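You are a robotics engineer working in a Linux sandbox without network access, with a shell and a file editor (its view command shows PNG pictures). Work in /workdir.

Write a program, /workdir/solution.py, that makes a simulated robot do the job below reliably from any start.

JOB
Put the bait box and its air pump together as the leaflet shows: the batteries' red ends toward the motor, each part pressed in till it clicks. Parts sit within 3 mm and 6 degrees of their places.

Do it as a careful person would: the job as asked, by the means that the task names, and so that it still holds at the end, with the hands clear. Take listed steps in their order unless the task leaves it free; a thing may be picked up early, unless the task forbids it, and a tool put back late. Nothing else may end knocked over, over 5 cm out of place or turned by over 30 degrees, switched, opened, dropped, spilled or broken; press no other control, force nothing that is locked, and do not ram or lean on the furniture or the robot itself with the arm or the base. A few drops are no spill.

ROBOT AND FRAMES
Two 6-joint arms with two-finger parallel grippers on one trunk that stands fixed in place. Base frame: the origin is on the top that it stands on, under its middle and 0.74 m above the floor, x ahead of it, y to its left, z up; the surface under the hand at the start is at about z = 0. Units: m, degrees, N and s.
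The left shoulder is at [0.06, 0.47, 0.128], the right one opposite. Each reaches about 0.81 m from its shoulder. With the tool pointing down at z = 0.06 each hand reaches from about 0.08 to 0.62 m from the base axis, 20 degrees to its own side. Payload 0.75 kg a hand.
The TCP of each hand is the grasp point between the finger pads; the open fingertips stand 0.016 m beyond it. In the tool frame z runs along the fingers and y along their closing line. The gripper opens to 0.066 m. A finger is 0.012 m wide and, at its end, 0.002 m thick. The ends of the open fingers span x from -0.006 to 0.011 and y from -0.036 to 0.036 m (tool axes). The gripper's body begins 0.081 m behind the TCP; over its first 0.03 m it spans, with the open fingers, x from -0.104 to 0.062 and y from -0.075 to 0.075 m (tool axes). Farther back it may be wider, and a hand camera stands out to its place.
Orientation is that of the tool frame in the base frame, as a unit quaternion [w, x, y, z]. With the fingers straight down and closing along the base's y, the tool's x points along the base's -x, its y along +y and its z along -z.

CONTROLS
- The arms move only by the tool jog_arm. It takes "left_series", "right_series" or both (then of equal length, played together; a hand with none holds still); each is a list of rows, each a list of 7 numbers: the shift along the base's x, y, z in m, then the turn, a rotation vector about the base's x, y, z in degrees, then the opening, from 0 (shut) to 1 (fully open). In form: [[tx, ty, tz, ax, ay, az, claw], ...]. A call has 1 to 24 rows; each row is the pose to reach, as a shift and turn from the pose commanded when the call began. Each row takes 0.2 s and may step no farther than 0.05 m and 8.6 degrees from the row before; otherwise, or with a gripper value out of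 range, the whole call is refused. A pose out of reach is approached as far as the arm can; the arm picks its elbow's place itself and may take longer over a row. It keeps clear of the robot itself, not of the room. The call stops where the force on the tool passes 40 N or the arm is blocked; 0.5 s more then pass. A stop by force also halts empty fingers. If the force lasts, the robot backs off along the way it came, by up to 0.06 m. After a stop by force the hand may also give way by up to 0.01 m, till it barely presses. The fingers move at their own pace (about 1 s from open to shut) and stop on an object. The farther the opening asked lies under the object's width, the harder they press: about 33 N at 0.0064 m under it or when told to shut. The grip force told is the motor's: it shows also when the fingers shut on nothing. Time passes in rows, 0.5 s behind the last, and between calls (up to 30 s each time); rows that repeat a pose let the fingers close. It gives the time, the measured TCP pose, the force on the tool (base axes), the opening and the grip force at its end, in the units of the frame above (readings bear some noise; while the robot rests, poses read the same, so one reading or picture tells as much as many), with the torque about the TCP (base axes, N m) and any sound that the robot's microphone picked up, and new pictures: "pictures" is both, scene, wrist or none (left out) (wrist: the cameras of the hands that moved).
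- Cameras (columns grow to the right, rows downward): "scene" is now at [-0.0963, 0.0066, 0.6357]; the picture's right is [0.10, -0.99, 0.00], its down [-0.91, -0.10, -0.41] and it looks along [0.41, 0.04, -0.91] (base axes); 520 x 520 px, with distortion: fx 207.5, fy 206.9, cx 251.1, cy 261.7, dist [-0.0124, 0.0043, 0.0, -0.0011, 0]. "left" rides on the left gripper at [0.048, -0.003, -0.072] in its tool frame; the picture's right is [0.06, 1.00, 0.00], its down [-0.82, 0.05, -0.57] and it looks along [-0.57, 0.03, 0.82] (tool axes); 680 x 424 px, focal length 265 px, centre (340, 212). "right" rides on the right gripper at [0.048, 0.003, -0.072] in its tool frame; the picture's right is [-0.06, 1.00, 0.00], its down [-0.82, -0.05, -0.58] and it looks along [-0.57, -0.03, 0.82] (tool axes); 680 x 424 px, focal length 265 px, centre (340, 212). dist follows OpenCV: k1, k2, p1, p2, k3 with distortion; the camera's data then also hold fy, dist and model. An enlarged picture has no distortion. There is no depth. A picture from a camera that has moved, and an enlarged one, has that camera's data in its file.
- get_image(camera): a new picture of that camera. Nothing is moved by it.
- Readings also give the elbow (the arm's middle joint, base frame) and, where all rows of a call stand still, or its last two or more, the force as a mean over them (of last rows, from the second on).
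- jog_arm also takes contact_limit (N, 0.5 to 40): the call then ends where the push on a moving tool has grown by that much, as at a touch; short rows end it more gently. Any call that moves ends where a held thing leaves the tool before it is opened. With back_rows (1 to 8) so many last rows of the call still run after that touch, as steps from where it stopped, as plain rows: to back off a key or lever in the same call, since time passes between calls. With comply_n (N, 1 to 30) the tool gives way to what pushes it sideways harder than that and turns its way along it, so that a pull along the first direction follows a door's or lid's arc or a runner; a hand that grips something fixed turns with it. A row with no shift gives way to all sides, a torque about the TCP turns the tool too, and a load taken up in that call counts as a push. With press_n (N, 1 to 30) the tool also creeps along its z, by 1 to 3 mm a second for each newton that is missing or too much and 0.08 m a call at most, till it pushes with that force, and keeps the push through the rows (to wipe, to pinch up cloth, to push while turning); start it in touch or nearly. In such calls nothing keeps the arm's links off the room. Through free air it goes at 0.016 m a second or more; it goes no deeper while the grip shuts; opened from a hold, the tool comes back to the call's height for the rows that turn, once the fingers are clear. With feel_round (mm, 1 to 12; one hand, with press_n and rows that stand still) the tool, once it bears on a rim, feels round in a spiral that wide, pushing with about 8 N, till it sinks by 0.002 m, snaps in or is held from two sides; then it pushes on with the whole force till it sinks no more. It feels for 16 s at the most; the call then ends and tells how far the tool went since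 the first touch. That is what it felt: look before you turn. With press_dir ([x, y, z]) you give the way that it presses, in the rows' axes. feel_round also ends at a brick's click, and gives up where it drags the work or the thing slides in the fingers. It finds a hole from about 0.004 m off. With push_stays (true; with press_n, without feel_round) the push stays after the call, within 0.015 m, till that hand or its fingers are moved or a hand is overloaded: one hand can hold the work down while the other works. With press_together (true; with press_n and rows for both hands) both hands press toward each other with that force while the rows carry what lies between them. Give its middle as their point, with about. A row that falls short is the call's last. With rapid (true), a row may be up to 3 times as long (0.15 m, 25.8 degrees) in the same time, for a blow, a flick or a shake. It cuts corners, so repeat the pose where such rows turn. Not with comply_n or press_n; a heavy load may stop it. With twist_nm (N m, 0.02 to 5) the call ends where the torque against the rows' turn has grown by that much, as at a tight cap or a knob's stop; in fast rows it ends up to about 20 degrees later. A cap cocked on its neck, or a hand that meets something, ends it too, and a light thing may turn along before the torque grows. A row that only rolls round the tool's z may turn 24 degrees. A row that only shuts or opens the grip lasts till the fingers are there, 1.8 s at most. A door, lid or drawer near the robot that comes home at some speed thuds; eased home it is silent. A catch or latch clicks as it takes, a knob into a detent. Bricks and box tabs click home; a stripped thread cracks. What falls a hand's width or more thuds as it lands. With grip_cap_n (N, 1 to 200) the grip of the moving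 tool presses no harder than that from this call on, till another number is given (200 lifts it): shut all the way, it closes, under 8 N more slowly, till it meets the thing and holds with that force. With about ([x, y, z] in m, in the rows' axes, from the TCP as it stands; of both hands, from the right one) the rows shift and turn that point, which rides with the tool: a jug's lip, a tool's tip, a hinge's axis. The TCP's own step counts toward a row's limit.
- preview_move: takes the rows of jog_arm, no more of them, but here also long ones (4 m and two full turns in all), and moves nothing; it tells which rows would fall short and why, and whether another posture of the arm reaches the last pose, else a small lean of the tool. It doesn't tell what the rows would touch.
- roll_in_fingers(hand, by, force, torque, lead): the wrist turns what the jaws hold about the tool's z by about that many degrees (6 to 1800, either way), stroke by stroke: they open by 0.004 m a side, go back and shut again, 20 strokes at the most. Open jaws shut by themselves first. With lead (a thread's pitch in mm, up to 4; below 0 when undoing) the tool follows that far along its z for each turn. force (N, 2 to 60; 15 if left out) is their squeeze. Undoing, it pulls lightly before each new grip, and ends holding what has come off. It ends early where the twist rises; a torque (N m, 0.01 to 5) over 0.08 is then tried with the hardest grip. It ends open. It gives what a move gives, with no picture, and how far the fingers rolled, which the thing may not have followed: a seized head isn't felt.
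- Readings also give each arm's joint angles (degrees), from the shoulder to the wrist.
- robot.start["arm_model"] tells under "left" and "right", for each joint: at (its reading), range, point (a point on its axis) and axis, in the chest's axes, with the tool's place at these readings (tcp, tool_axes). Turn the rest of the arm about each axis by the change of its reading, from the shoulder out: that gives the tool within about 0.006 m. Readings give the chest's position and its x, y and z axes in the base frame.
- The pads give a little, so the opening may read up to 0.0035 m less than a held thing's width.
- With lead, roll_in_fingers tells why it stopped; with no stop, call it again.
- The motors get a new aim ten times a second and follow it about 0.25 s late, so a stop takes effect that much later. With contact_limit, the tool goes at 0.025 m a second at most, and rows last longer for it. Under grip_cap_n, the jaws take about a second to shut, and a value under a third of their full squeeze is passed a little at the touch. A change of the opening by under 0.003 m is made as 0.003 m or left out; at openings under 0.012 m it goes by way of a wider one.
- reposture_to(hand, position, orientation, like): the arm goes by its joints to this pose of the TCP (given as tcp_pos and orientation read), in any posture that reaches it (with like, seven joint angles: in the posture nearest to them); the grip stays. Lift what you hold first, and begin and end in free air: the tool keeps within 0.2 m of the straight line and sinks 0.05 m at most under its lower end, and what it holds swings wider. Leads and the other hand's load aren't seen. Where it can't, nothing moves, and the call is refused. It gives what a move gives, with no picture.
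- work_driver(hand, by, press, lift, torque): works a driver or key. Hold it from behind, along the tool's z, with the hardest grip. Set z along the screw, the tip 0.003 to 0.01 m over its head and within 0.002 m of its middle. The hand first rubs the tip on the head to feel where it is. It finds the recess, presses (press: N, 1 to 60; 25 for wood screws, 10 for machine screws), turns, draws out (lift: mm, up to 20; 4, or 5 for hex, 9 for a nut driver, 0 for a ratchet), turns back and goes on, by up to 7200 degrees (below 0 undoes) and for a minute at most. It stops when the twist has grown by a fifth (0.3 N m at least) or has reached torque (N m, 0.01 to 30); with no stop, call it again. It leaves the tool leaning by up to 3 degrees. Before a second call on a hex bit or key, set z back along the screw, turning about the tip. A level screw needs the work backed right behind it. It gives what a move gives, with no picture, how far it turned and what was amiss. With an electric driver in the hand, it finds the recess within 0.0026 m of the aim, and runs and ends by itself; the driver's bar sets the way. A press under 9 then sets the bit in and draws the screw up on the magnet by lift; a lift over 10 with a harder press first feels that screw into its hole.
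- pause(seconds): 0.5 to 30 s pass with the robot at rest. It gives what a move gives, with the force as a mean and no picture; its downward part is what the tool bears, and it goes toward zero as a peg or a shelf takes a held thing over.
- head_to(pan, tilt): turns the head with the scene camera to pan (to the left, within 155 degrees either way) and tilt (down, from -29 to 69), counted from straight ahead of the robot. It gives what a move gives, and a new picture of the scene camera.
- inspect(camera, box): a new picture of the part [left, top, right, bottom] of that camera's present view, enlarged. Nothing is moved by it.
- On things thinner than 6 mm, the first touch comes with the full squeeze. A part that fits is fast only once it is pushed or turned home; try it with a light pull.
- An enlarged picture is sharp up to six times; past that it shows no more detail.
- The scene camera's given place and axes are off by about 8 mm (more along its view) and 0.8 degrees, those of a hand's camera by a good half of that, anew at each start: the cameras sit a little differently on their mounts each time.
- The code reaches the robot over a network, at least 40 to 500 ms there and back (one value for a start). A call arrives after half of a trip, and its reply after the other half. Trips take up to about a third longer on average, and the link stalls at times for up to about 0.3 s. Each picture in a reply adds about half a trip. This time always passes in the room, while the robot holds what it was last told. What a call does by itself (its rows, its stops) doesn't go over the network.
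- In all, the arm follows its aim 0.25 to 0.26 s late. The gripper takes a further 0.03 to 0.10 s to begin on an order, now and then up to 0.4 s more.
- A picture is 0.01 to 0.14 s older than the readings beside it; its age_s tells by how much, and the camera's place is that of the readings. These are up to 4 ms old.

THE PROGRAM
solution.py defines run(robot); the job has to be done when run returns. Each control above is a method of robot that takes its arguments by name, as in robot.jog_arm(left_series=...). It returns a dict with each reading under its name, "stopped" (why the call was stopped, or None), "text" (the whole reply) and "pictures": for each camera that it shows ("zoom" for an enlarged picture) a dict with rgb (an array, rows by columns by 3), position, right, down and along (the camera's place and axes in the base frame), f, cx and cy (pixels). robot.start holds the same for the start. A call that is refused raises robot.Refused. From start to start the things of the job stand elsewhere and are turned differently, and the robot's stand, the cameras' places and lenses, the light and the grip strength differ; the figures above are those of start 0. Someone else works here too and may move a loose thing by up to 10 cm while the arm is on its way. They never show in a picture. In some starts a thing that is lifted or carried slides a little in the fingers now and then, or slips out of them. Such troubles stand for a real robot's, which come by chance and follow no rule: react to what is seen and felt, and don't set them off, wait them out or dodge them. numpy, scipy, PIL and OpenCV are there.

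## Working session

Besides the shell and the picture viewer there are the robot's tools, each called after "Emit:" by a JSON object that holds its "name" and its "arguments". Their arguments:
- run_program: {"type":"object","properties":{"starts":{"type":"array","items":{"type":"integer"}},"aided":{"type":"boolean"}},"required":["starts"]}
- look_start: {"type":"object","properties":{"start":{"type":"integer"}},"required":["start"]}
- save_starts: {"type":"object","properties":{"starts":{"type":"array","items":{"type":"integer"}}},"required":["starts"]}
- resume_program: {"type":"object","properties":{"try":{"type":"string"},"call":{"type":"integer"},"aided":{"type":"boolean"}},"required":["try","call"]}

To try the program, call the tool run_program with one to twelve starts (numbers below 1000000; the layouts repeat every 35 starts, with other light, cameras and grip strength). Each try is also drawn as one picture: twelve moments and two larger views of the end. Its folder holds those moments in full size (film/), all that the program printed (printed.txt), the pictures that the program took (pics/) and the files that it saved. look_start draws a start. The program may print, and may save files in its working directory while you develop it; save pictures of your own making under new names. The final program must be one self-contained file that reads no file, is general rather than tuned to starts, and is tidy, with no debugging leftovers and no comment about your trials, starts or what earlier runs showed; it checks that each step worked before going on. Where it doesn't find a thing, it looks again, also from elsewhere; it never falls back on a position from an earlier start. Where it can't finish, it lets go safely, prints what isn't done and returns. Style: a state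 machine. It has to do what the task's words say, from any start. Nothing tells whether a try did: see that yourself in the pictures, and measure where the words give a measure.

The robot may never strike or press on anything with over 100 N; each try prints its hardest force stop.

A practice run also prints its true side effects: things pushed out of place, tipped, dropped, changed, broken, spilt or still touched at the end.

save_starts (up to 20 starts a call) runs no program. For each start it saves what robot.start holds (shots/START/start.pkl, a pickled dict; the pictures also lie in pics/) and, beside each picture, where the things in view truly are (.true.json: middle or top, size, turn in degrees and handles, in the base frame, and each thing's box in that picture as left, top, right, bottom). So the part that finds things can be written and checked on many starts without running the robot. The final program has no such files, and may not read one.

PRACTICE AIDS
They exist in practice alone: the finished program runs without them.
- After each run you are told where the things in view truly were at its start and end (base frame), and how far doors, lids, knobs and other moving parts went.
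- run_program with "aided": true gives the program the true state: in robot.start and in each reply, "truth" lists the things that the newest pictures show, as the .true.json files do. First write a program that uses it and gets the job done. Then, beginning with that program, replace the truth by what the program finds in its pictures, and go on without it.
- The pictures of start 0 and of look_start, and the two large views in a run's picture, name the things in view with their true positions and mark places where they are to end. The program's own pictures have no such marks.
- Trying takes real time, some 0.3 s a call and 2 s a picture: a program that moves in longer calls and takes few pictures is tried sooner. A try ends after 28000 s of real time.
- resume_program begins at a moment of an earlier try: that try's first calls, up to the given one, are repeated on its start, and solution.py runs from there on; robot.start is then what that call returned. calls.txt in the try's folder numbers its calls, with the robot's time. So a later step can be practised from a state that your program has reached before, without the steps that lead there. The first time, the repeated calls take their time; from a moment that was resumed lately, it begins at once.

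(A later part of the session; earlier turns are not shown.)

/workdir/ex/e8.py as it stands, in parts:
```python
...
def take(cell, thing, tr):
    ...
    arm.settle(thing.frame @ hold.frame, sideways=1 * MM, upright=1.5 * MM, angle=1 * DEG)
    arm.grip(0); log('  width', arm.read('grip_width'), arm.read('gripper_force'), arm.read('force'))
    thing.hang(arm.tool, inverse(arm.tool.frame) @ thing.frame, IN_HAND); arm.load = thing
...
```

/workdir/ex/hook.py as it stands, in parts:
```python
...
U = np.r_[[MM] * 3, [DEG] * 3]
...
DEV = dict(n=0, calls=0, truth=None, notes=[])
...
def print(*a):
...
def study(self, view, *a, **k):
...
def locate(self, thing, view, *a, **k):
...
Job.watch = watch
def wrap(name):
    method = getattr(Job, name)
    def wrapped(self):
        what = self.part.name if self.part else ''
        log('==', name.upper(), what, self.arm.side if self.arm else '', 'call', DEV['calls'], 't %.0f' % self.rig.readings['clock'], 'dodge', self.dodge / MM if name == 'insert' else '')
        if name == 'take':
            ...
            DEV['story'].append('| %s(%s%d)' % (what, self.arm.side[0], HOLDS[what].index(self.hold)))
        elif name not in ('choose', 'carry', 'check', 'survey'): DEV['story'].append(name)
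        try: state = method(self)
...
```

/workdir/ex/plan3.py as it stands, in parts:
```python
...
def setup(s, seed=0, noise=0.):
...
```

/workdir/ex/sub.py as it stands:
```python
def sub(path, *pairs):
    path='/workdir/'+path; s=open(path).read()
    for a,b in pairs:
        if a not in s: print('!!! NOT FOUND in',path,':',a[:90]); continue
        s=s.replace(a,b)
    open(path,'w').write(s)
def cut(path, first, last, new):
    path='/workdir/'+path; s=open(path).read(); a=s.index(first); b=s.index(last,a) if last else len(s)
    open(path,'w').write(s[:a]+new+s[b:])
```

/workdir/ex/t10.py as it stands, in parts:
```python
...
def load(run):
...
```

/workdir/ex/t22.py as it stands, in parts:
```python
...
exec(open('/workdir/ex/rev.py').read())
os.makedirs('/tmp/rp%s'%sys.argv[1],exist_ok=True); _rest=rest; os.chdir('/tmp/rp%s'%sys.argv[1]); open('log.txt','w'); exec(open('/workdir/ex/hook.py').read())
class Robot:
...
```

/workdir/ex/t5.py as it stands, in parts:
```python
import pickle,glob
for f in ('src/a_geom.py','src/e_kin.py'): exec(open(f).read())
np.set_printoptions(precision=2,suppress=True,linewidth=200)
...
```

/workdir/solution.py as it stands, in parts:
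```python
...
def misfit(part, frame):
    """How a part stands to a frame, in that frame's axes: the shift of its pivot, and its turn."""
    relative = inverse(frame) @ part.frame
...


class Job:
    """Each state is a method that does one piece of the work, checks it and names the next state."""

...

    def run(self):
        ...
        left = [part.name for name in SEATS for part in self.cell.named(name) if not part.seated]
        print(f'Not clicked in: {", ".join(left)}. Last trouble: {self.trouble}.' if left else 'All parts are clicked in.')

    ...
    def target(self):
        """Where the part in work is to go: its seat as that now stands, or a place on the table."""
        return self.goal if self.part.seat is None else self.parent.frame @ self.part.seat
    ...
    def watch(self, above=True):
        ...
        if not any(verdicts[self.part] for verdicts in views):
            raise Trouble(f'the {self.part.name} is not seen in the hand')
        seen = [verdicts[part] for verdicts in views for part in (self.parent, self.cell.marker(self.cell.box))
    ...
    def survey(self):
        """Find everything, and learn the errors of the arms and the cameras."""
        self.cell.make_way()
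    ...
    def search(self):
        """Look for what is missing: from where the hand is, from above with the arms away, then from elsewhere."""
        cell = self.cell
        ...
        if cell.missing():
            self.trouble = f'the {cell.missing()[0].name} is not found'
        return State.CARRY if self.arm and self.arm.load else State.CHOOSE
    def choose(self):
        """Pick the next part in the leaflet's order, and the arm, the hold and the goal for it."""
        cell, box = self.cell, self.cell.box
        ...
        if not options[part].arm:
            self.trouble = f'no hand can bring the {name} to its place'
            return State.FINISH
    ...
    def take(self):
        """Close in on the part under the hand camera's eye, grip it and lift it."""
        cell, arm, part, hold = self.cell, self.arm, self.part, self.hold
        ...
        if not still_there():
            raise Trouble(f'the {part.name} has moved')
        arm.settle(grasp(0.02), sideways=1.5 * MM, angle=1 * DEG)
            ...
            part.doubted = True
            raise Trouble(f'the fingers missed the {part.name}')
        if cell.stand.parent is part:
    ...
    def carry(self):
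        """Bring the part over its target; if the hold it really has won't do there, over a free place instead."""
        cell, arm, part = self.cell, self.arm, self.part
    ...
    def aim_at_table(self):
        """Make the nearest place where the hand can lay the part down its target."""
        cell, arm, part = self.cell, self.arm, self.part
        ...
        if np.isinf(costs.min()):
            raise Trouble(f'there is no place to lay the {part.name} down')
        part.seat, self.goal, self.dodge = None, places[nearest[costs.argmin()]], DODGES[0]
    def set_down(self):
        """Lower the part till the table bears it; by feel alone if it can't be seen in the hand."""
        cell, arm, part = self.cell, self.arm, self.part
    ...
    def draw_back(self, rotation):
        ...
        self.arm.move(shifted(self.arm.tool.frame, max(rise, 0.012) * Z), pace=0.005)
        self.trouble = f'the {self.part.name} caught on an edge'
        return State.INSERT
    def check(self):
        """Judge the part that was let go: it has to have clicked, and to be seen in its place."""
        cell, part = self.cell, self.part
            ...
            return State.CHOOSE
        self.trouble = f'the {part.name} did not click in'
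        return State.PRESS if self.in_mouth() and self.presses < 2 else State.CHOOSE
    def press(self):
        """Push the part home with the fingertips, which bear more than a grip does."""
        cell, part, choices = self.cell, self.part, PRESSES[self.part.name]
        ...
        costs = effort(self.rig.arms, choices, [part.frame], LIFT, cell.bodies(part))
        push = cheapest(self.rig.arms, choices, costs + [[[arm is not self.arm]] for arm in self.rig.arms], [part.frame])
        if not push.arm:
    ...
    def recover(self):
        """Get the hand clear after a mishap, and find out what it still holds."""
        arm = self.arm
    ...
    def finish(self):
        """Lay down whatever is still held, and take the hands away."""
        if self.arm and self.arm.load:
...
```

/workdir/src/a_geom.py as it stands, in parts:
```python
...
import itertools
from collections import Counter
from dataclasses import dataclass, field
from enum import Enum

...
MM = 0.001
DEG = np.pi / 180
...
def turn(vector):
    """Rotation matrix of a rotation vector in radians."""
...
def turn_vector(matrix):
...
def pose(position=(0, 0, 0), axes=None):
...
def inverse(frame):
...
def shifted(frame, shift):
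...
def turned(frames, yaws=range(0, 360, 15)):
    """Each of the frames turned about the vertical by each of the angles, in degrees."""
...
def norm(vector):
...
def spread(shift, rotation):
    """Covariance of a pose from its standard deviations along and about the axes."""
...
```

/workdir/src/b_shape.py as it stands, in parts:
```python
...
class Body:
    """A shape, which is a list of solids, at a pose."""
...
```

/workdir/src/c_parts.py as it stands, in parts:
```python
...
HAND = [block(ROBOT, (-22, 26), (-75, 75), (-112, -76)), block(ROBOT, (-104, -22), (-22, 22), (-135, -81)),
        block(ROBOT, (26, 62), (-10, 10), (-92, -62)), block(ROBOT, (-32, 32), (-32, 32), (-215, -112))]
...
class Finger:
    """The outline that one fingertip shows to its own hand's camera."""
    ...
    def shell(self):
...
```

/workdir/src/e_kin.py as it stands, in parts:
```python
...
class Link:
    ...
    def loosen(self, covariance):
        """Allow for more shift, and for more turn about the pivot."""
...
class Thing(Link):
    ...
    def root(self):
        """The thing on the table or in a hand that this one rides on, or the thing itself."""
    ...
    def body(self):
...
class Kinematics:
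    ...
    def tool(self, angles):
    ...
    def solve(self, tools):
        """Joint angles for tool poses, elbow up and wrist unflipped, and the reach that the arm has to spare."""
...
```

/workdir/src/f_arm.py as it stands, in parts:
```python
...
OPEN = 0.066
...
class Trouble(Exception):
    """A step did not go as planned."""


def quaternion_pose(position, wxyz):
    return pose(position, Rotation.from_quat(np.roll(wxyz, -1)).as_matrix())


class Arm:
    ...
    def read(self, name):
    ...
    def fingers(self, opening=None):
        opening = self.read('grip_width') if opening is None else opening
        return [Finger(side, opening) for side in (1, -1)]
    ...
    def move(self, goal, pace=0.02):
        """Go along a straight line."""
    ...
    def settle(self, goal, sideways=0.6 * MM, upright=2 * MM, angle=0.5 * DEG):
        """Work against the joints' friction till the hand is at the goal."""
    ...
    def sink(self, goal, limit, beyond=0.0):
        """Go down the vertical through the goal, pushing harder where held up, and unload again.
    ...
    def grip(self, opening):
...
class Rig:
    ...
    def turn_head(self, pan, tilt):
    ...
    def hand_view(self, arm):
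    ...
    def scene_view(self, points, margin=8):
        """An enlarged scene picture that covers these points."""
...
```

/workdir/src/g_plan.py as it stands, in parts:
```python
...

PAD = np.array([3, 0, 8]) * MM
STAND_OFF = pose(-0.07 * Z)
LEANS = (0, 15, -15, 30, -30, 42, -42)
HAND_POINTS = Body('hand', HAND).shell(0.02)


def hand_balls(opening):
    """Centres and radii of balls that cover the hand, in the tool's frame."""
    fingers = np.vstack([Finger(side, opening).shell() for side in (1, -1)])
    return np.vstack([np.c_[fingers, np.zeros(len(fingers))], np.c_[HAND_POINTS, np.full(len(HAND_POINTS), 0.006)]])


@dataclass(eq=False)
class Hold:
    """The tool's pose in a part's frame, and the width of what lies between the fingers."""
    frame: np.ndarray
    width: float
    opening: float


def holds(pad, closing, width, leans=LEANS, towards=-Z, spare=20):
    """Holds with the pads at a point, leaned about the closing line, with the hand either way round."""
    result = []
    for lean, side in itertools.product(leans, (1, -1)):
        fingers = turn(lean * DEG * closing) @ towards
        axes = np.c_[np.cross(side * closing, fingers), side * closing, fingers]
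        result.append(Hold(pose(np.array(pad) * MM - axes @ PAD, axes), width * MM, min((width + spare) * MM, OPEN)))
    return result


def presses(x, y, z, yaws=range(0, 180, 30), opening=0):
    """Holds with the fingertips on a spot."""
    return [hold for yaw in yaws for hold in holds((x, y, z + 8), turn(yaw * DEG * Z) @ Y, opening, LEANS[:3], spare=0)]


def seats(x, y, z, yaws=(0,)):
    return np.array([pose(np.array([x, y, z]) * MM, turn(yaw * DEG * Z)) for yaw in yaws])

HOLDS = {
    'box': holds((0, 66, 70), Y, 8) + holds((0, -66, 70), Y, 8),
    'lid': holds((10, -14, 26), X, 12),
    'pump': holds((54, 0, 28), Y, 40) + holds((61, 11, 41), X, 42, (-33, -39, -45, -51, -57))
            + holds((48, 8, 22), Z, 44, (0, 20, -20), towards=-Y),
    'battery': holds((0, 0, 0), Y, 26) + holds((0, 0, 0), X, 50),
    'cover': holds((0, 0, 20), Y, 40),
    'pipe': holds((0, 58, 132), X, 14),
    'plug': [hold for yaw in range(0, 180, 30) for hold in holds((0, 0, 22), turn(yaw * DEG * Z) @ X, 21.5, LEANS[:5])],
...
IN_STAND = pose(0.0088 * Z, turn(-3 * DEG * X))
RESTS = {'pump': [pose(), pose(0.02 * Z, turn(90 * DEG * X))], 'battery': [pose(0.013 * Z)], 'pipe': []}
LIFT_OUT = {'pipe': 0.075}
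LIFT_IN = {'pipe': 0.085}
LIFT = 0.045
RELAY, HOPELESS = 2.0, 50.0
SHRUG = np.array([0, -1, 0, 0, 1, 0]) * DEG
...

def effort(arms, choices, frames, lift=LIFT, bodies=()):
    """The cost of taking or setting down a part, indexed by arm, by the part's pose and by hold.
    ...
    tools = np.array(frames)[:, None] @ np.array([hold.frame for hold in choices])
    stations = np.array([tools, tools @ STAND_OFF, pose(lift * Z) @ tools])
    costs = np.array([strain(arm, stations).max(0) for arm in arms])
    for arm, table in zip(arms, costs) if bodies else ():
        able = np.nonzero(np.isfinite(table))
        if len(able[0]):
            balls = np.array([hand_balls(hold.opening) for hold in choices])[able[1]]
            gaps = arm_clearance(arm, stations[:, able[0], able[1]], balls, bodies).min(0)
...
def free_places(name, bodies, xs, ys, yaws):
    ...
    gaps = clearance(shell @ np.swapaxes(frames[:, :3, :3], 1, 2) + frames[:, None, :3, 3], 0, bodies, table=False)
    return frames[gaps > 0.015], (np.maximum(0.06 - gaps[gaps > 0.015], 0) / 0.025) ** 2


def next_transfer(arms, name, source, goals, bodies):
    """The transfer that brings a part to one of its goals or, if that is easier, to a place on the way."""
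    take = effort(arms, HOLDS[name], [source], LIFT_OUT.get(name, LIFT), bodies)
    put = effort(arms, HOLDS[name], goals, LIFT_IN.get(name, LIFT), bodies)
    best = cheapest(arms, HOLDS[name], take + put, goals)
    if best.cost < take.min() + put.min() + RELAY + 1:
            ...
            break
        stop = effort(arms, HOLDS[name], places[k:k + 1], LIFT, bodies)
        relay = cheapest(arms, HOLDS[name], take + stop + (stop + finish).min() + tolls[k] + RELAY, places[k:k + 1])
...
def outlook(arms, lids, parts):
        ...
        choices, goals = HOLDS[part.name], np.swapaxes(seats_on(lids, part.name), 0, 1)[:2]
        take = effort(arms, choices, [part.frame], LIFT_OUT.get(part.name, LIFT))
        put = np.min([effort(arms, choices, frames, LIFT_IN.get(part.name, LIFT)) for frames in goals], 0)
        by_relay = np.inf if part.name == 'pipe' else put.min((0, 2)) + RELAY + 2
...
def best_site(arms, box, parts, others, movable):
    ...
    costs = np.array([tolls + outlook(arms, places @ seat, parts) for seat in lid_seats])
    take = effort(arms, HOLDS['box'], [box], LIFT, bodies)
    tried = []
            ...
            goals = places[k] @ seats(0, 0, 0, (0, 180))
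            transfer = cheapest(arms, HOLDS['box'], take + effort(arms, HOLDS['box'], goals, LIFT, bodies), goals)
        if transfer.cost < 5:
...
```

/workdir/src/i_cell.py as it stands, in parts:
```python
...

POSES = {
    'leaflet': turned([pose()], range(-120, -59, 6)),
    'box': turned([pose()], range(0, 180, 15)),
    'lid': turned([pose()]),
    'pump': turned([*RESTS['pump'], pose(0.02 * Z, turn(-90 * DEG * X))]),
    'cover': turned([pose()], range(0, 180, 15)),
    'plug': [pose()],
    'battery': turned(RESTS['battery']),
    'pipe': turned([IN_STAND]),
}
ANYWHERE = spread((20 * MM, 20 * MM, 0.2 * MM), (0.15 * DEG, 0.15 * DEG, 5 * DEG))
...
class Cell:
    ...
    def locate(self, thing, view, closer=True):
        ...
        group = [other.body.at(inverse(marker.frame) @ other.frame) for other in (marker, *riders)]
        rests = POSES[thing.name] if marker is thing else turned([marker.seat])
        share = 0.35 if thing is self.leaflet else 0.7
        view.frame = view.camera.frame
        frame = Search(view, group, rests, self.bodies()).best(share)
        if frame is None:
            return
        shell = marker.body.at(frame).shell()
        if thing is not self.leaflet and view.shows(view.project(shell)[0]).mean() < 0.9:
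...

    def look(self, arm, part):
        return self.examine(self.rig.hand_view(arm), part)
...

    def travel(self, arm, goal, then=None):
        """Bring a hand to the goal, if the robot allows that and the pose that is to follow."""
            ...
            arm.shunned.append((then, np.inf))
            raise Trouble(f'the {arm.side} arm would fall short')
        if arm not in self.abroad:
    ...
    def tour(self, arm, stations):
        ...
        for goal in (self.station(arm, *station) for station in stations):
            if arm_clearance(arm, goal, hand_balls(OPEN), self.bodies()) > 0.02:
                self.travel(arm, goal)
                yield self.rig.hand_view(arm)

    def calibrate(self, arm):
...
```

```bash
cd /workdir && cat ex/plan3.py; cat ex/rev.py; ls ex
```

```text
__name__='x'; exec(open('/workdir/ex/plan_test.py').read())
def setup(s, seed=0, noise=0.):
    rig,B=world(s); job=Job(rig.robot); cell=job.cell; rs=np.random.default_rng(seed); used=[]
    for t in cell.things:
        b=next((b for b in B if b.name==t.name and b not in used),None)
        if b is None:
            if t.name=='leaflet': t.hang(None,pose((0.56,0.02,0),turn(-90*DEG*Z)),spread(0,0)); t.found=True
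            continue
        used.append(b)
        if t.name=='stand': continue
        t.hang(None,nudged(b.frame,np.r_[rs.normal(size=2)*noise*MM,0,0,0,rs.normal()*noise*DEG/3]),spread(0,0)); t.found=True
    return job
def play(job):
    cell=job.cell; row=[]
    for i in range(25):
        st=job.choose()
        if st is not State.TAKE: break
        p=job.part; lift=LIFT_OUT.get(p.name,LIFT)
        c=effort([job.arm],[job.hold],[p.frame],lift,cell.bodies(p)).min()+effort([job.arm],[job.hold],[job.goal],LIFT_IN.get(p.name,LIFT),cell.bodies(p)).min()
        row.append('%s%s%d%s%.0f'%(p.name[:3],job.arm.side[0].upper(),HOLDS[p.name].index(job.hold),':' if p.seat is not None else '~',c))
        if p is cell.box: row[-1]+='(%d,%d)'%(norm((job.goal-p.frame)[:2,3])/MM,difference(job.goal,p.frame)[5]/DEG)
        if cell.stand.parent is p: cell.stand.put(None,cell.stand.frame,spread(0,0)); cell.stand.found=True
        if p.seat is None: p.put(None,job.goal,spread(0,0))
        else: p.put(job.parent,job.target,spread(0,0)); p.seated=True
    return row, all(p.seated for p in cell.parts[1:])
if sys.argv[0].endswith('plan3.py'):
    noise=float(sys.argv[1])
    for s in map(int,sys.argv[2:]):
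        t0=time.time(); job=setup(s,s,noise); row,ok=play(job); lid=job.cell.lid.frame
        print('%2d'%s,'ok  ' if ok else 'FAIL',' '.join(row),'lid(%.2f,%.2f,%d)'%(*lid[:2,3],heading(lid)/DEG),'%.0fs'%(time.time()-t0),flush=True)
# helpers to replay stored looks
exec(open('/workdir/ex/dev.py').read())
def unpack(r): r=dict(r); r['pictures']={k:{**p,'rgb':cv2.imdecode(p['rgb'],-1)} for k,p in r['pictures'].items()}; return r
class Cam:
    colour_cast=0
    def __init__(s,f): s.frame=f
def stored(path):
    o=pickle.load(open(path,'rb')); dec=lambda a: cv2.imdecode(a,-1) if a.ndim<=2 and a.shape[-1]!=680 and a.shape[-1]!=520 else a
    v=View(dict(rgb=dec(o['rgb']),f=o['focal'],cx=o['centre'][0]+.5,cy=o['centre'][1]+.5),Cam(o['frame'])); v.masked=dec(o['masked'])
    B=[Body(n,SHAPES[n],f) for n,f in o['things']]
    return v,B,o
def overlay(view, bodies, others=(),k=1):
    im = cv2.resize(view.rgb,None,fx=k,fy=k,interpolation=cv2.INTER_CUBIC)
    for b in bodies:
        e = visible_edges(view, [b], [o for o in [*bodies, *others] if o is not b])
        if len(e.points) == 0: continue
        pix, out, sc = e.projected(); off, s = e.candidates(5)
        ok = ((np.abs(off) < 2.2 * np.hypot(.5, .2 * MM * sc)[:, None]) & (s > .15)).any(1)
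        for p, g in zip(pix, ok): cv2.circle(im, tuple(np.rint(((p+.5)*k-.5) * 8).astype(int)), 10, (0, 255, 255) if g else (255, 0, 255), -1, cv2.LINE_AA, 3)
    return im
base.py
cols.py
dev.py
dims.py
e1.py
e10.py
e11.py
e2.py
e3.py
e4.py
e5.py
e6.py
e7.py
e8.py
e9.py
hook.py
lg.sh
old_kin.py
opt.py
plan3.py
plan4.py
plan_test.py
plan_test2.py
r1.py
rev.py
stall.py
sub.py
t1.py
t10.py
t11.py
t12.py
t13.py
t14.py
t15.py
t16.py
t17.py
t18.py
t19.py
t2.py
t20.py
t21.py
t22.py
t3.py
t30.py
t31.py
t32.py
t33.py
t4.py
t5.py
t6.py
t7.py
t8.py
t9.py
tile.py
```

```bash
cd /workdir && cp -r src src_bak_018 && cat > /tmp/ed.py <<'EOF'
import sys; sys.path.insert(0,'/workdir/ex')
from sub import *
cut('src/g_plan.py','PAD = np.array','def presses(','''PAD = np.array([3, 0, 8]) * MM
STAND_OFF = pose(-0.07 * Z)
LEANS = (0, 15, -15, 30, -30, 42, -42)
HAND_POINTS = Body('hand', HAND).shell(0.02)


def hand_balls(*openings):
    """Centres and radii of balls that cover the hand with its fingers at these openings, in the tool's frame."""
    fingers = np.vstack([Finger(side, opening).shell() for side in (1, -1) for opening in openings])
    return np.vstack([np.c_[fingers, np.zeros(len(fingers))], np.c_[HAND_POINTS, np.full(len(HAND_POINTS), 0.006)]])


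@dataclass(eq=False)
class Hold:
    """The tool's pose in a part's frame, the width between the fingers, and how far they open to come and go."""
    frame: np.ndarray
    width: float
    opening: float
    lift: float = 0.045
    toll: float = 0.0

    def __post_init__(self):
        self.balls = hand_balls(self.width, self.opening)


def holds(pad, closing, width, leans=LEANS, towards=-Z, spare=20, **rest):
    """Holds with the pads at a point, leaned about the closing line, with the hand either way round."""
    result = []
    for lean, side in itertools.product(leans, (1, -1)):
        fingers = turn(lean * DEG * closing) @ towards
        axes = np.c_[np.cross(side * closing, fingers), side * closing, fingers]
        frame = pose(np.array(pad) * MM - axes @ PAD, axes)
        result.append(Hold(frame, width * MM, min((width + spare) * MM, OPEN), **rest))
    return result


''')
sub('src/g_plan.py',
("""    'battery': holds((0, 0, 0), Y, 26) + holds((0, 0, 0), X, 50),""","""    'battery': holds((0, 0, 0), Y, 26) + holds((0, 0, 0), X, 50, toll=0.5),"""),
("""    'pipe': holds((0, 58, 132), X, 14),""",
"""    'pipe': holds((0, 58, 132), X, 14, lift=0.08)
            + [hold for side in (1, -1) for hold in (
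                *holds((3 * side, 0, 96), side * Y, 6, (35, 45, 55), lift=0.08, toll=4),
                *holds((3 * side, 15, 133), Z, 14, (0, 20, -20), towards=-side * X, toll=1))],"""),
("""RESTS = {'pump': [pose(), pose(0.02 * Z, turn(90 * DEG * X))], 'battery': [pose(0.013 * Z)], 'pipe': []}
LIFT_OUT = {'pipe': 0.075}
LIFT_IN = {'pipe': 0.085}
LIFT = 0.045
""","""RESTS = {'pump': [pose(), pose(0.02 * Z, turn(90 * DEG * X))], 'battery': [pose(0.013 * Z)],
         'pipe': [pose((-0.08 * side, 0, 0.008), turn(side * 90 * DEG * Y)) for side in (1, -1)]}
"""),
("def effort(arms, choices, frames, lift=LIFT, bodies=()):","def effort(arms, choices, frames, bodies=()):"),
("""    stations = np.array([tools, tools @ STAND_OFF, pose(lift * Z) @ tools])
    costs = np.array([strain(arm, stations).max(0) for arm in arms])
""","""    stations = np.array([tools, tools @ STAND_OFF, np.array([pose(hold.lift * Z) for hold in choices]) @ tools])
    costs = np.array([strain(arm, stations).max(0) for arm in arms]) + [hold.toll for hold in choices]
"""),
("np.array([hand_balls(hold.opening) for hold in choices])[able[1]]","np.array([hold.balls for hold in choices])[able[1]]"),
("""    take = effort(arms, HOLDS[name], [source], LIFT_OUT.get(name, LIFT), bodies)
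    put = effort(arms, HOLDS[name], goals, LIFT_IN.get(name, LIFT), bodies)
""","""    take, put = (effort(arms, HOLDS[name], frames, bodies) for frames in ([source], goals))
"""),
("places[k:k + 1], LIFT, bodies)","places[k:k + 1], bodies)"),
("[part.frame], LIFT_OUT.get(part.name, LIFT))","[part.frame])"),
("frames, LIFT_IN.get(part.name, LIFT))","frames)"),
("[box], LIFT, bodies)","[box], bodies)"),
("goals, LIFT, bodies)","goals, bodies)"),
("""    return frames[gaps > 0.015], (np.maximum(0.06 - gaps[gaps > 0.015], 0) / 0.025) ** 2
""","""    places, tolls = frames[gaps > 0.015], (np.maximum(0.06 - gaps[gaps > 0.015], 0) / 0.025) ** 2
    for stand in [body for body in bodies if (name, body.name) == ('pipe', 'stand')]:
        sockets = stand.frame @ turned([IN_STAND], yaws)
        places, tolls = np.concatenate([places, sockets]), np.r_[tolls, np.zeros(len(sockets))]
    return places, tolls
"""),
)

sub('src/i_cell.py',
("""POSES = {
    'leaflet': turned([pose()], range(-120, -59, 6)),
    'box': turned([pose()], range(0, 180, 15)),
    'lid': turned([pose()]),
    'pump': turned([*RESTS['pump'], pose(0.02 * Z, turn(-90 * DEG * X))]),
    'cover': turned([pose()], range(0, 180, 15)),
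    'plug': [pose()],
    'battery': turned(RESTS['battery']),
    'pipe': turned([IN_STAND]),
}""","""# The ways in which a thing may rest, in families of about the same height.
POSES = {
    'leaflet': [turned([pose()], range(-120, -59, 6))],
    'box': [turned([pose()], range(0, 180, 15))],
    'lid': [turned([pose()])],
    'pump': [turned([*RESTS['pump'], pose(0.02 * Z, turn(-90 * DEG * X))])],
    'cover': [turned([pose()], range(0, 180, 15))],
    'plug': [[pose()]],
    'battery': [turned(RESTS['battery'])],
    'pipe': [turned([IN_STAND]), turned(RESTS['pipe'])],
}"""),
("""        rests = POSES[thing.name] if marker is thing else turned([marker.seat])
        share = 0.35 if thing is self.leaflet else 0.7
        view.frame = view.camera.frame
        frame = Search(view, group, rests, self.bodies()).best(share)
        if frame is None:
            return
""","""        families = POSES[thing.name] if marker is thing else [turned([marker.seat])]
        share = 0.35 if thing is self.leaflet else 0.7
        view.frame = view.camera.frame
        searches = (Search(view, group, rests, self.bodies()) for rests in families[:1 if riders else None])
        frame = next((frame for search in searches if (frame := search.best(share)) is not None), None)
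        if frame is None:
            return
        if marker is self.box and frame[:3, 0] @ thing.frame[:3, 0] < 0:
            frame = frame @ pose(axes=turn(np.pi * Z))
"""),
)
cut('src/i_cell.py','    def look(self, arm, part):','    def travel(','''    def overhead(self, *things):
        return self.rig.scene_view(np.vstack([thing.body.shell() for thing in things]))

    def look(self, arm, part, *others):
        """Measure a part by a hand's camera; from above too if that fails, or to see other things with it."""
        verdicts = self.examine(self.rig.hand_view(arm), part)
        if others or not verdicts[part]:
            view = self.overhead(part, *others)
            for thing, verdict in (self.study(view) if verdicts[part] else self.examine(view, part)).items():
                verdicts[thing] = max(verdicts[thing], verdict, key=(None, False, True).index)
                thing.doubted &= not verdicts[thing]
        return verdicts

''')
sub('src/i_cell.py',
("""            if arm_clearance(arm, goal, hand_balls(OPEN), self.bodies()) > 0.02:
                self.travel(arm, goal)
                yield self.rig.hand_view(arm)
""","""            if np.isfinite(strain(arm, goal)) and arm_clearance(arm, goal, hand_balls(OPEN), self.bodies()) > 0.02:
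                with suppress(OutOfReach):
                    self.travel(arm, goal, then=goal)
                    yield self.rig.hand_view(arm)
"""),
("raise Trouble(f'the {arm.side} arm would fall short')","raise OutOfReach(f'the {arm.side} arm would fall short')"),
)
sub('src/f_arm.py',('''    """A step did not go as planned."""
''','''    """A step did not go as planned."""


class OutOfReach(Trouble):
    """A move was not begun, because the robot foresaw that it would fall short."""
'''))
sub('src/a_geom.py',("from collections import Counter\n","from collections import Counter\nfrom contextlib import suppress\n"))
EOF
python3 /tmp/ed.py; cat > src/j_job.py <<'EOF'


# ---------------------------------------------------------------- the job as a state machine

State = Enum('State', 'SURVEY CHOOSE SEARCH TAKE CARRY SET_DOWN INSERT PUSH CHECK PRESS RECOVER FINISH DONE')

# The narrow passages on a part's way in: the height over its seat to aim from, and the height to feed it down to.
PASSAGES = {'lid': [(11, 2)], 'pump': [(8, 1)], 'battery': [(24, 14)], 'cover': [(38, 28), (24, 14)],
            'pipe': [(75, 58), (16, 5)], 'plug': [(12, 3)]}
THROUGH = 2.5 * MM
# How far over its seat a part may stand, and how far it may lean, when only the click is wanting.
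PROUD = {'lid': (4, 5), 'pump': (3, 5), 'battery': (9, 5), 'cover': (4, 5), 'pipe': (6, 9), 'plug': (4, 5)}
# Along x and y and about z: how far a seat may be from where it is seen, and the play that a part has in it.
BIAS, WINDOW = np.array([1.2 * MM, 1.2 * MM, 0.6 * DEG]), np.array([1 * MM, 1 * MM, 1 * DEG])
GENTLE, FIRM, HARD = 6, 26, 34
CATCHES_PER_HOLD = 7
# How often a state may be tried for one part before the job is given up.
PATIENCE = {State.SEARCH: 8, State.CHOOSE: 30, State.TAKE: 16, State.INSERT: 50, State.PRESS: 8}


def misfit(part, frame):
    """How a part stands to a frame, in that frame's axes: the shift of its pivot, and its turn."""
    relative = inverse(frame) @ part.frame
    rotation = turn_vector(relative[:3, :3]) * {'battery': 1 - X, 'plug': 1 - Z}.get(part.name, 1)
    return carry(relative, part.pivot) - part.pivot, rotation


def best_dodge(catches):
    """The offset from the seat as seen that is likeliest to let a part in, given the offsets at which it has caught."""
    biases = np.random.default_rng(len(catches)).normal(size=(1000, 3)) * BIAS

    def chances(offsets):
        return np.exp(-0.5 * norm((np.array(offsets)[:, None] - biases) / WINDOW) ** 2)

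    return biases[(chances(biases) @ (1 - 0.9 * chances(catches)).prod(0)).argmax()]


class Job:
    """Each state is a method that does one piece of the work, checks it and names the next state."""

    def __init__(self, robot):
        self.cell = Cell(robot)
        self.rig = self.cell.rig
        self.visits, self.trouble = Counter(), None
        self.part = self.arm = self.hold = self.goal = self.lid_seat = None
        self.box_moves, self.presses, self.mishaps, self.clicks, self.catches = 0, 0, 0, 0, []

    def run(self):
        state = State.SURVEY
        while state is not State.DONE and self.mishaps < 12:
            self.visits[state] += 1
            if state in PATIENCE and any(self.visits[tried] > limit for tried, limit in PATIENCE.items()):
                state = State.FINISH
            try:
                state = getattr(self, state.name.lower())()
            except (Trouble, np.linalg.LinAlgError) as trouble:
                self.trouble, self.mishaps, state = trouble, self.mishaps + 1, State.RECOVER
        left = [part.name for name in SEATS for part in self.cell.named(name) if not part.seated]
        print(f'Not clicked in: {", ".join(left)}. Last trouble: {self.trouble}.' if left else 'All parts are clicked in.')

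    # ------------------------------------------------------------ what the states share

    @property
    def parent(self):
        return self.cell.named(SEATS[self.part.name][0])[0]

    @property
    def target(self):
        """Where the part in work is to go: its seat as that now stands, or a place on the table."""
        return self.goal if self.part.seat is None else self.parent.frame @ self.part.seat

    @property
    def real_hold(self):
        return replace(self.hold, frame=inverse(self.part.place))

    def over_target(self, rise):
        """The tool's pose that holds the part so high over its target, and aside of where it has caught."""
        x, y, yaw = best_dodge(self.catches) if self.catches else (0, 0, 0)
        aside = pose(self.part.pivot + (x, y, 0), turn(yaw * Z)) @ pose(-self.part.pivot)
        return shifted(self.target @ aside, rise * Z) @ inverse(self.part.place)

    def lose(self, part):
        part.put(None, part.frame, ANYWHERE)
        part.found, part.seated = False, False

    def watch(self, *others):
        """Measure the held part and what is to take it; tells if that is where it was thought to be."""
        cell = self.cell
        for _ in range(2):
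            verdicts = cell.look(self.arm, self.part, *others)
            if not verdicts[self.part]:
                raise Trouble(f'the {self.part.name} is not seen in the hand')
            seen = verdicts[self.parent], verdicts[cell.marker(cell.box)]
            if True in seen or False not in seen:
                return True
            cell.box.loosen(16 * JOSTLED)
            others = [cell.box]
        return False

    def feed(self, rise, force, beyond):
        clicked = self.arm.sink(self.over_target(rise), force, beyond)
        self.cell.box.loosen(JOSTLED)
        self.part.loosen(SLIDING)
        if not clicked:
            self.watch()
        return clicked

    def in_mouth(self):
        (shift, rotation), (height, lean) = misfit(self.part, self.target), PROUD[self.part.name]
        return norm(shift[:2]) < 3 * MM and shift[2] < height * MM and norm(rotation) < lean * DEG

    def draw_back(self, above):
        """Lift a part that has caught on an edge, and note where; after many catches, give up this hold."""
        arm, (shift, rotation) = self.arm, misfit(self.part, self.target)
        self.catches.append((*shift[:2], rotation[2]))
        self.trouble = f'the {self.part.name} caught on an edge'
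        if len(self.catches) >= CATCHES_PER_HOLD:
            arm.shunned.append((self.target @ self.hold.frame, 3))
            raise Trouble(self.trouble)
        rise = max(above - shift[2], 0) + 0.004 + 0.06 * norm(rotation[:2])
        arm.move(shifted(arm.tool.frame, rise * Z), pace=0.005)
        return State.INSERT

    def let_go(self, parent):
        arm, part = self.arm, self.part
        part.put(parent, part.frame, LET_GO)
        arm.load = None
        arm.grip(self.hold.width + 0.012)
        arm.move(arm.tool.frame @ STAND_OFF)
        arm.grip(OPEN)

    def lift_clear(self):
        """Raise the load straight up till it is clear of everything."""
        arm, rises = self.arm, np.arange(0, 0.11, 0.01)
        gaps = clearance(arm.load.body.shell() + rises[:, None, None] * Z, 0, self.cell.bodies(arm.load))
        arm.move(shifted(arm.tool.frame, rises[np.minimum(gaps, 0.02).argmax()] * Z), pace=0.008)

    def aim_at_table(self):
        """Make the nearest place where the hand can lay the part down its target."""
        arm, part, held, bodies = self.arm, self.part, [self.real_hold], self.cell.bodies(self.part)
        places, tolls = free_places(part.name, bodies, *RELAY_GRID)
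        costs = effort([arm], held, places).ravel() + tolls + 5 * norm(places[:, :3, 3] - part.frame[:3, 3])
        nearest = np.argsort(costs)[:40]
        costs = costs[nearest] + effort([arm], held, places[nearest], bodies).ravel()
        if np.isinf(costs.min(initial=np.inf)):
            raise Trouble(f'there is no place to lay the {part.name} down')
        part.seat, self.goal, self.catches = None, places[nearest[costs.argmin()]], []

    def begin(self, part, transfer, seat):
        self.part, self.arm, self.hold, self.goal = part, transfer.arm, transfer.hold, transfer.goal
        part.seat, self.catches, self.presses, self.mishaps = seat, [], 0, 0
        return State.TAKE

    # ------------------------------------------------------------ the states

    def survey(self):
        """Find everything, and learn the errors of the arms and the cameras."""
        self.cell.make_way()
        self.rig.turn_head(0, 58)
        self.cell.locate(self.cell.leaflet, self.rig.overview)
        self.cell.scan()
        for arm in self.rig.arms:
            self.cell.calibrate(arm)
        return State.SEARCH if self.cell.missing() else State.CHOOSE

    def search(self):
        """Look for what is missing: from where the hand is, from above with the arms away, then from elsewhere."""
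        cell = self.cell
        for arm in cell.abroad:
            cell.discover(self.rig.hand_view(arm))
        if cell.missing():
            cell.make_way()
            cell.scan()
        for arm in self.rig.arms:
            for view in cell.tour(arm, STATIONS + LOOKOUTS) if cell.missing() and not arm.load else ():
                cell.study(view)
                cell.discover(view)
                if not cell.missing():
                    break
        if cell.missing():
            self.trouble = f'the {cell.missing()[0].name} is not found'
        return State.CARRY if self.arm and self.arm.load else State.CHOOSE

    def choose(self):
        """Pick the next part in the leaflet's order, and the arm, the hold and the goal for it."""
        cell, box, arms = self.cell, self.cell.box, self.rig.arms
        name = next((name for name in SEATS if not all(part.seated for part in cell.named(name))), None)
        if name is None:
            return State.FINISH
        for thing in cell.parts:
            marker = cell.marker(thing)
            if not thing.parent and thing.found and marker.doubted and cell.study(cell.overhead(thing))[marker] is False:
                thing.found = False
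                return State.SEARCH
        parts = [part for part in cell.named(name) if not part.seated and part.root.found]
        if not parts or not box.found:
            return State.SEARCH
        if name == 'lid':
            loose = [part.body for kind in SEATS for part in cell.named(kind) if part.found]
            transfer, self.lid_seat = best_site(arms, box.frame, loose, cell.bodies(*cell.parts), self.box_moves < 2)
            if transfer.arm and not cell.lid.parent:
                self.box_moves += 1
                return self.begin(box, transfer, None)
        parent, slots = cell.named(SEATS[name][0])[0], SEATS[name][1]
        taken = [part.seat[:3, 3] for part in cell.named(name) if part.seated]
        seats = [self.lid_seat] if name == 'lid' else [seat for slot in slots for seat in slot
                                                       if all(norm(seat[:3, 3] - other) > MM for other in taken)]
        goals = [parent.frame @ seat for seat in seats]
        options = {part: next_transfer(arms, name, part.frame, goals, cell.bodies(part))
                   for part in [part for part in parts if part.parent] or parts}
        part, transfer = min(options.items(), key=lambda option: option[1].cost)
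        if not transfer.arm:
            self.trouble = f'no hand can bring the {name} to its place'
            return State.FINISH
        return self.begin(part, transfer, next((seat for seat, goal in zip(seats, goals) if goal is transfer.goal), None))

    def take(self):
        """Close in on the part under the hand camera's eye, grip it and lift it."""
        cell, arm, part, hold = self.cell, self.arm, self.part, self.hold
        planned = part.frame

        def grasp(back=0.0):
            return part.frame @ hold.frame @ pose(-back * Z)

        def still_there():
            if cell.look(arm, part)[part] is False:
                self.lose(part)
            shift, rotation = misfit(part, planned)
            return part.root.found and norm(shift) < 0.02 and norm(rotation) < 15 * DEG

        cell.make_way(arm)
        cell.travel(arm, grasp(0.07), then=grasp())
        if not still_there():
            return State.CHOOSE
        arm.grip(hold.opening)
        arm.move(grasp(0.034))
        if not still_there():
            raise Trouble(f'the {part.name} has moved')
        arm.settle(grasp(0.02), sideways=1.5 * MM, angle=1 * DEG)
        arm.settle(grasp(), sideways=1 * MM, upright=1.5 * MM, angle=1 * DEG)
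        arm.grip(0)
        if abs(arm.read('grip_width') - hold.width) > min(0.005, 0.7 * hold.width):
            arm.shunned.append((grasp(), 2))
            part.doubted = True
            raise Trouble(f'the fingers missed the {part.name}')
        if cell.stand.parent is part:
            cell.stand.put(None, cell.stand.frame, spread(0, 0))
            cell.stand.found = True
        part.put(arm.tool, part.frame, GRIPPED)
        arm.load = part
        upward = part.frame[:3, 2] if part is cell.pipe and part.frame[2, 2] > 0.9 else Z
        arm.move(shifted(arm.tool.frame, hold.lift * upward), pace=0.01)
        part.loosen(SLIDING)
        cell.look(arm, part)
        return State.CARRY

    def carry(self):
        """Bring the part over its target; if the hold it really has won't do there, over a free place instead."""
        cell, arm, part = self.cell, self.arm, self.part
        if part.seat is not None and not cell.box.found:
            return State.SEARCH
        if (self.mishaps > 1 or len(self.catches) >= CATCHES_PER_HOLD
                or np.isinf(effort([arm], [self.real_hold], [self.target], cell.bodies(part)).min())):
            self.aim_at_table()
        cell.make_way(arm)
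        cell.travel(arm, self.over_target(self.hold.lift + 0.015), then=self.over_target(0))
        if part.seat is None:
            return State.SET_DOWN
        cell.box.found = self.watch(cell.box)
        return State.INSERT if cell.box.found else State.SEARCH

    def set_down(self):
        """Lower the part till the table bears it; by feel alone if it can't be seen in the hand."""
        cell, arm, part = self.cell, self.arm, self.part
        seen = self.mishaps < 3 and cell.look(arm, part)[part]
        if seen:
            in_stand = part is cell.pipe and self.goal[2, 2] > 0.9
            arm.settle(self.over_target(0.05 if in_stand else 0.008), sideways=1.5 * MM, angle=1 * DEG)
        if self.mishaps < 7:
            arm.sink(self.over_target(0), GENTLE, beyond=(6 if seen else 25) * MM)
        if seen and misfit(part, self.goal)[0][2] > 0.02:
            raise Trouble(f'the {part.name} does not come down')
        self.let_go(None)
        if not cell.look(arm, part)[part]:
            self.lose(part)
        return State.CHOOSE

    def insert(self):
        """Feed the part gently through the next narrow passage."""
        arm, part, self.clicks = self.arm, self.part, self.rig.clicks
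        height = misfit(part, self.target)[0][2]
        ahead = [passage for passage in np.array(PASSAGES[part.name]) * MM if height > passage[1] + THROUGH]
        if not ahead:
            return State.PUSH
        above, through = ahead[0]
        arm.settle(self.over_target(np.clip(height, above, above + 0.008)), sideways=1 * MM)
        if not self.watch(self.cell.box):
            raise Trouble('the box is not where it was')
        arm.settle(self.over_target(above), sideways=0.5 * MM)
        if self.feed(through, GENTLE, 0):
            self.let_go(self.parent)
            return State.CHECK
        shift, rotation = misfit(part, self.target)
        if shift[2] > through + THROUGH or norm(rotation[:2]) > 4.5 * DEG:
            return self.draw_back(above)
        return State.INSERT

    def push(self):
        """Push the part home in the grip, unless that would twist it; let go once it is in its seat's mouth."""
        part = self.part
        twists = part is self.cell.pipe and norm(self.hold.frame[:2, 3] - part.pivot[:2]) > 0.03
        if not (self.feed(0, GENTLE if twists else FIRM, 6 * MM) or self.in_mouth()):
            return self.draw_back(PASSAGES[part.name][-1][0] * MM)
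        self.let_go(self.parent)
        return State.CHECK

    def check(self):
        """Judge the part that was let go: it has to have clicked, and to be seen in its place."""
        cell, part = self.cell, self.part
        if cell.look(self.arm, part, cell.box)[part] is False:
            self.lose(part)
            return State.CHOOSE
        shift, rotation = misfit(part, self.target)
        if self.rig.clicks > self.clicks and norm(shift) < 3 * MM and norm(rotation) < 6 * DEG:
            part.seated, self.visits = True, Counter()
            return State.CHOOSE
        self.trouble = f'the {part.name} did not click in'
        return State.PRESS if self.in_mouth() and self.presses < 2 else State.CHOOSE

    def press(self):
        """Push the part home with the fingertips, which bear more than a grip does."""
        cell, part, arms, choices = self.cell, self.part, self.rig.arms, PRESSES[self.part.name]
        self.presses += 1
        costs = effort(arms, choices, [part.frame], cell.bodies(part))
        push = cheapest(arms, choices, costs + [[[arm is not self.arm]] for arm in arms], [part.frame])
        if not push.arm:
            return State.CHOOSE
        arm = self.arm = push.arm

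        def spot(rise):
            return shifted(part.frame @ push.hold.frame, rise * Z)

        cell.make_way(arm)
        cell.travel(arm, spot(0.05), then=spot(0))
        if cell.look(arm, part)[part] is False:
            return State.CHECK
        arm.grip(push.hold.opening)
        arm.settle(spot(0.02), sideways=1.5 * MM)
        arm.settle(spot(0.006), sideways=1 * MM)
        arm.sink(spot(0), HARD, beyond=0.01)
        arm.move(spot(0.06))
        arm.grip(OPEN)
        cell.box.loosen(JOSTLED)
        part.loosen(LET_GO)
        return State.CHECK

    def recover(self):
        """Get the hand clear after a mishap, and find out what it still holds."""
        arm = self.arm
        if arm is None:
            return State.SURVEY
        if arm.load and abs(arm.read('grip_width') - self.hold.width) > min(0.008, 0.7 * self.hold.width):
            self.lose(arm.load)
            arm.load = None
        if arm.load and self.mishaps > 4:
            self.part.seat, self.goal, self.catches = None, shifted(self.part.frame, -self.part.frame[2, 3] * Z), []
            return State.SET_DOWN
        if arm.load:
            self.lift_clear()
            return State.CARRY
        if arm.read('gripper_force') > 5:
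            arm.grip(arm.read('grip_width') + 0.012)
        if arm.tool.frame[2, 3] < 0.2:
            arm.move(arm.tool.frame @ STAND_OFF)
        arm.grip(OPEN)
        return State.SEARCH if self.cell.missing() else State.CHOOSE

    def finish(self):
        """Lay down whatever is still held, and take the hands away."""
        if self.arm and self.arm.load:
            self.aim_at_table()
            return State.CARRY
        self.cell.make_way()
        return State.DONE


def run(robot):
    Job(robot).run()
EOF
python3 - <<'EOF'
import sys; sys.path.insert(0,'/workdir/ex')
from sub import *
sub('src/a_geom.py',("from dataclasses import dataclass, field\n","from dataclasses import dataclass, field, replace\n"))
sub('ex/hook.py',("'dodge', self.dodge / MM if name == 'insert' else '')","('dodge %s' % (best_dodge(self.catches) / U[[0, 1, 5]])) if name == 'insert' and self.catches else '')"),
("elif name not in ('choose', 'carry', 'check', 'survey'): DEV['story'].append(name)","elif name not in ('choose', 'carry', 'check', 'survey', 'insert', 'push'): DEV['story'].append(name)"),
("def wrap(name):","_draw = Job.draw_back\ndef draw_back(self, *a):\n    s, t = misfit(self.part, self.target); DEV['story'].append('catch%d' % round(s[2] / MM)); return _draw(self, *a)\nJob.draw_back = draw_back\ndef wrap(name):"))
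sub('ex/plan3.py',("p=job.part; lift=LIFT_OUT.get(p.name,LIFT)","p=job.part"),("[p.frame],lift,cell","[p.frame],cell"),("[job.goal],LIFT_IN.get(p.name,LIFT),cell","[job.goal],cell"))
EOF
./mk.sh; cat ex/plan_test.py | head -40; cat ex/dev.py | head -30
```

```text
1883 solution.py
exec(open('/workdir/ex/dev.py').read())
class Fake:
    def __init__(s,st): s.start=st
def world(s):
    st=pickle.load(open(f'shots/{s}/start.pkl','rb')); T=json.load(open(f'shots/{s}/pics/000_scene.true.json'))['things']
    B=[]
    for t in T:
        if t['name'] in NAMES: B.append(Body(NAMES[t['name']],SHAPES[NAMES[t['name']]],rest(NAMES[t['name']],t)))
        if t['name']=='parts stand': R=turn(t['yaw']*DEG*Z); B.append(Body('stand',SHAPES['stand'],pose(np.array(t['centre'])*[1,1,0]+R@[.05,0,0],R)))
        if 'leaflet' in t['name']: R=turn(t['yaw']*DEG*Z); B.append(Body('leaflet',SHAPES['leaflet'],pose(np.array(t['centre'])*[1,1,0]-R@[0,.096,0],R)))
    return Rig(Fake(st)),B
if __name__=='__main__':
  for s in range(25):
    rig,B=world(s); box=[b for b in B if b.name=='box'][0]; out=[]; t0=time.time()
    for yaw in (0,180):
        lid=box.frame@seats(0,0,78,(yaw,))[0]; pump=lid@seats(0,38,14)[0]
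        G={'lid':[[lid]],'pump':[[pump]],'battery':[[pump@seats(x,0,23)[0]] for x in (-49.6,5.6)],'cover':[[pump@f for f in seats(-22,0,10,(0,180))]],'pipe':[[lid@seats(61,-28,-57)[0]]],'plug':[[lid@f for f in seats(-52,-26,6,range(0,360,30))]]}
        W=list(B); row=[]
        for name in G:
            for b,goals in zip([b for b in B if b.name==name],G[name]):
                W.remove(b); r=best_transfer(rig.arms,name,b.frame,goals,W+FIXTURES); W.append(b.at(goals[0]))
                row.append('%s %s%4.1f'%(name[:3],r.arm.side[0] if r.arm else '-',r.cost))
        out.append(' '.join(row))
    print('%2d'%s,' | '.join(out),'%.1f'%(time.time()-t0))
import pickle,json,time,glob,sys,os
os.chdir('/workdir')
for f in sorted(glob.glob('src/[a-z]_*.py')): exec(compile(open(f).read(),f,'exec'))
_d=open('ex/dims.py').read(); exec(_d[_d.index('def rest'):_d.index('P0.update')]); exec(open('ex/opt.py').read())
np.set_printoptions(precision=2,suppress=True,linewidth=200)
U=np.r_[[MM]*3,[DEG]*3]
def toolof(st,h):
    q=st[h+'_orientation']; return pose(st[h+'_tcp_pos'],Rotation.from_quat([*q[1:],q[0]]).as_matrix())
def finger_mask(v,tool,w):
    m=np.zeros(v.rgb.shape[:2],np.uint8)
    for s in (1,-1):
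        for h in Finger(s,w).hulls:
            cv2.fillConvexPoly(m,cv2.convexHull(np.clip(v.project(carry(tool,h))[0],-9e3,9e3).astype(np.int32)),1)
    return cv2.dilate(m,np.ones((7,7),np.uint8))>0

def information(a,b): return np.linalg.inv(spread(a,b))

def heading(f): return np.arctan2(f[1,0],f[0,0])
```

```bash
cd /workdir && python3 - <<'EOF'
import sys; sys.path.insert(0,'/workdir/ex')
from sub import *
sub('src/j_job.py',("""        if not clicked:
            self.watch()
        return clicked""","""        if clicked:
            self.part.put(self.arm.tool, self.target, LET_GO)
        else:
            self.watch()
        return clicked"""))
EOF
cat > ex/t40.py <<'EOF'
exec(open('/workdir/ex/plan3.py').read().split("if sys.argv[0]")[0])
job=setup(0); cell=job.cell; arm=job.rig.arms[0]
for st in STATIONS+LOOKOUTS+(PARKED,)+(((0.40,0.16,0.22),-70),((0.18,0.16,0.24),-100),((0.26,0.08,0.22),-50),((0.44,0.40,0.20),-30),((0.45,0.30,0.20),-90)):
    g=cell.station(arm,*st); a,sp=arm.kinematics.solve(g); print(st,strain(arm,g),a/DEG,'%.3f'%sp)
print(arm.kinematics.limits.T/DEG)
EOF
python3 ex/t40.py; grep -h "fell short\|stretched\|at its end" runs/017_start5/log.txt | cut -c1-300 | sort | uniq -c | head
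```

```text
((0.26, 0.3, 0.27), -50) 0.0 [-40.33  -6.62  89.36   0.    97.26   9.67] 0.175
((0.28, 0.17, 0.25), -100) 0.0 [-53.73  13.78  71.51   0.    94.72  46.27] 0.114
((0.36, 0.25, 0.26), -10) 1.1196168765109333e-34 [-36.23  13.98  69.33   0.    96.69 -26.23] 0.108
((0.42, 0.1, 0.25), -90) inf [-45.77  58.06   0.    -0.   121.94  44.23] -0.002
((0.16, 0.16, 0.25), -90) 0.0 [-72.11   4.87  81.88   0.    93.24  17.89] 0.148
((0.3, 0.0, 0.25), -30) inf [-62.94  58.62   0.     0.   121.38 -32.94] -0.012
((0.45, 0.4, 0.22), -60) 0.0 [-10.15  18.33  71.41   0.    90.26  49.85] 0.114
((0.3, 0.47, 0.28), 0) 2.273860420537942e-40 [  0.05 -10.49  90.71   0.    99.78   0.05] 0.180
((0.4, 0.16, 0.22), -70) 0.06312680122955174 [-42.34  31.91  51.95  -0.    96.14  27.66] 0.061
((0.18, 0.16, 0.24), -100) 0.0 [-68.83   6.06  82.49   0.    91.45  31.17] 0.150
((0.26, 0.08, 0.22), -50) 0.0 [-62.84  26.96  59.38   0.    93.65 -12.84] 0.080
((0.44, 0.4, 0.2), -30) 0.0 [-10.41  16.54  77.56   0.    85.9   19.59] 0.134
((0.45, 0.3, 0.2), -90) 0.0 [-23.53  24.21  67.17   0.    88.62  66.47] 0.101
[[-175.    -92.77   -9.23 -175.   -105.   -175.  ]
 [ 175.     81.23  166.77  175.    126.    175.  ]]
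      5   TROUBLE the left arm fell short
      2   TROUBLE the right arm fell short
      1   call 503 t612 {} stopped: None {'right hand out of reach, approached as far as the arm can': 'row 13 (row 13: joint 5 at its end (1 is at the shoulder); short by 0.006 m and 3.0 degrees)'} F [-4.7, -5.2, -1.9] w 0.0655
      1   call 516 t635 {} stopped: None {'left hand out of reach, approached as far as the arm can': 'row 12 (row 12: the arm is stretched; short by 0.006 m and 3.0 degrees)'} F [-5.8, 5.0, -2.9] w 0.0658
      1   call 529 t658 {} stopped: None {'left hand out of reach, approached as far as the arm can': 'row 12 (row 12: the arm is stretched; short by 0.005 m and 2.0 degrees)'} F [-7.8, 7.6, -9.3] w 0.0658
      1   call 542 t679 {} stopped: None {'left hand out of reach, approached as far as the arm can': 'row 12 (row 12: the arm is stretched; short by 0.005 m and 3.0 degrees)'} F [0.3, -0.5, 0.2] w 0.0658
      1   call 555 t702 {} stopped: None {'left hand out of reach, approached as far as the arm can': 'row 12 (row 12: the arm is stretched; short by 0.01 m and 6.0 degrees)'} F [-9.2, 8.1, -10.9] w 0.0658
      1   call 568 t724 {} stopped: None {'left hand out of reach, approached as far as the arm can': 'row 12 (row 12: the arm is stretched; short by 0.006 m and 3.0 degrees)'} F [-7.8, 6.1, -6.6] w 0.0658
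      1   call 596 t786 {} stopped: None {'right hand out of reach, approached as far as the arm can': 'row 13 (row 13: the arm is stretched; short by 0.006 m and 3.0 degrees)'} F [-7.4, -7.3, -3.0] w 0.0655
      1 Not clicked in: pipe, plug. Last trouble: the right arm fell short.
```

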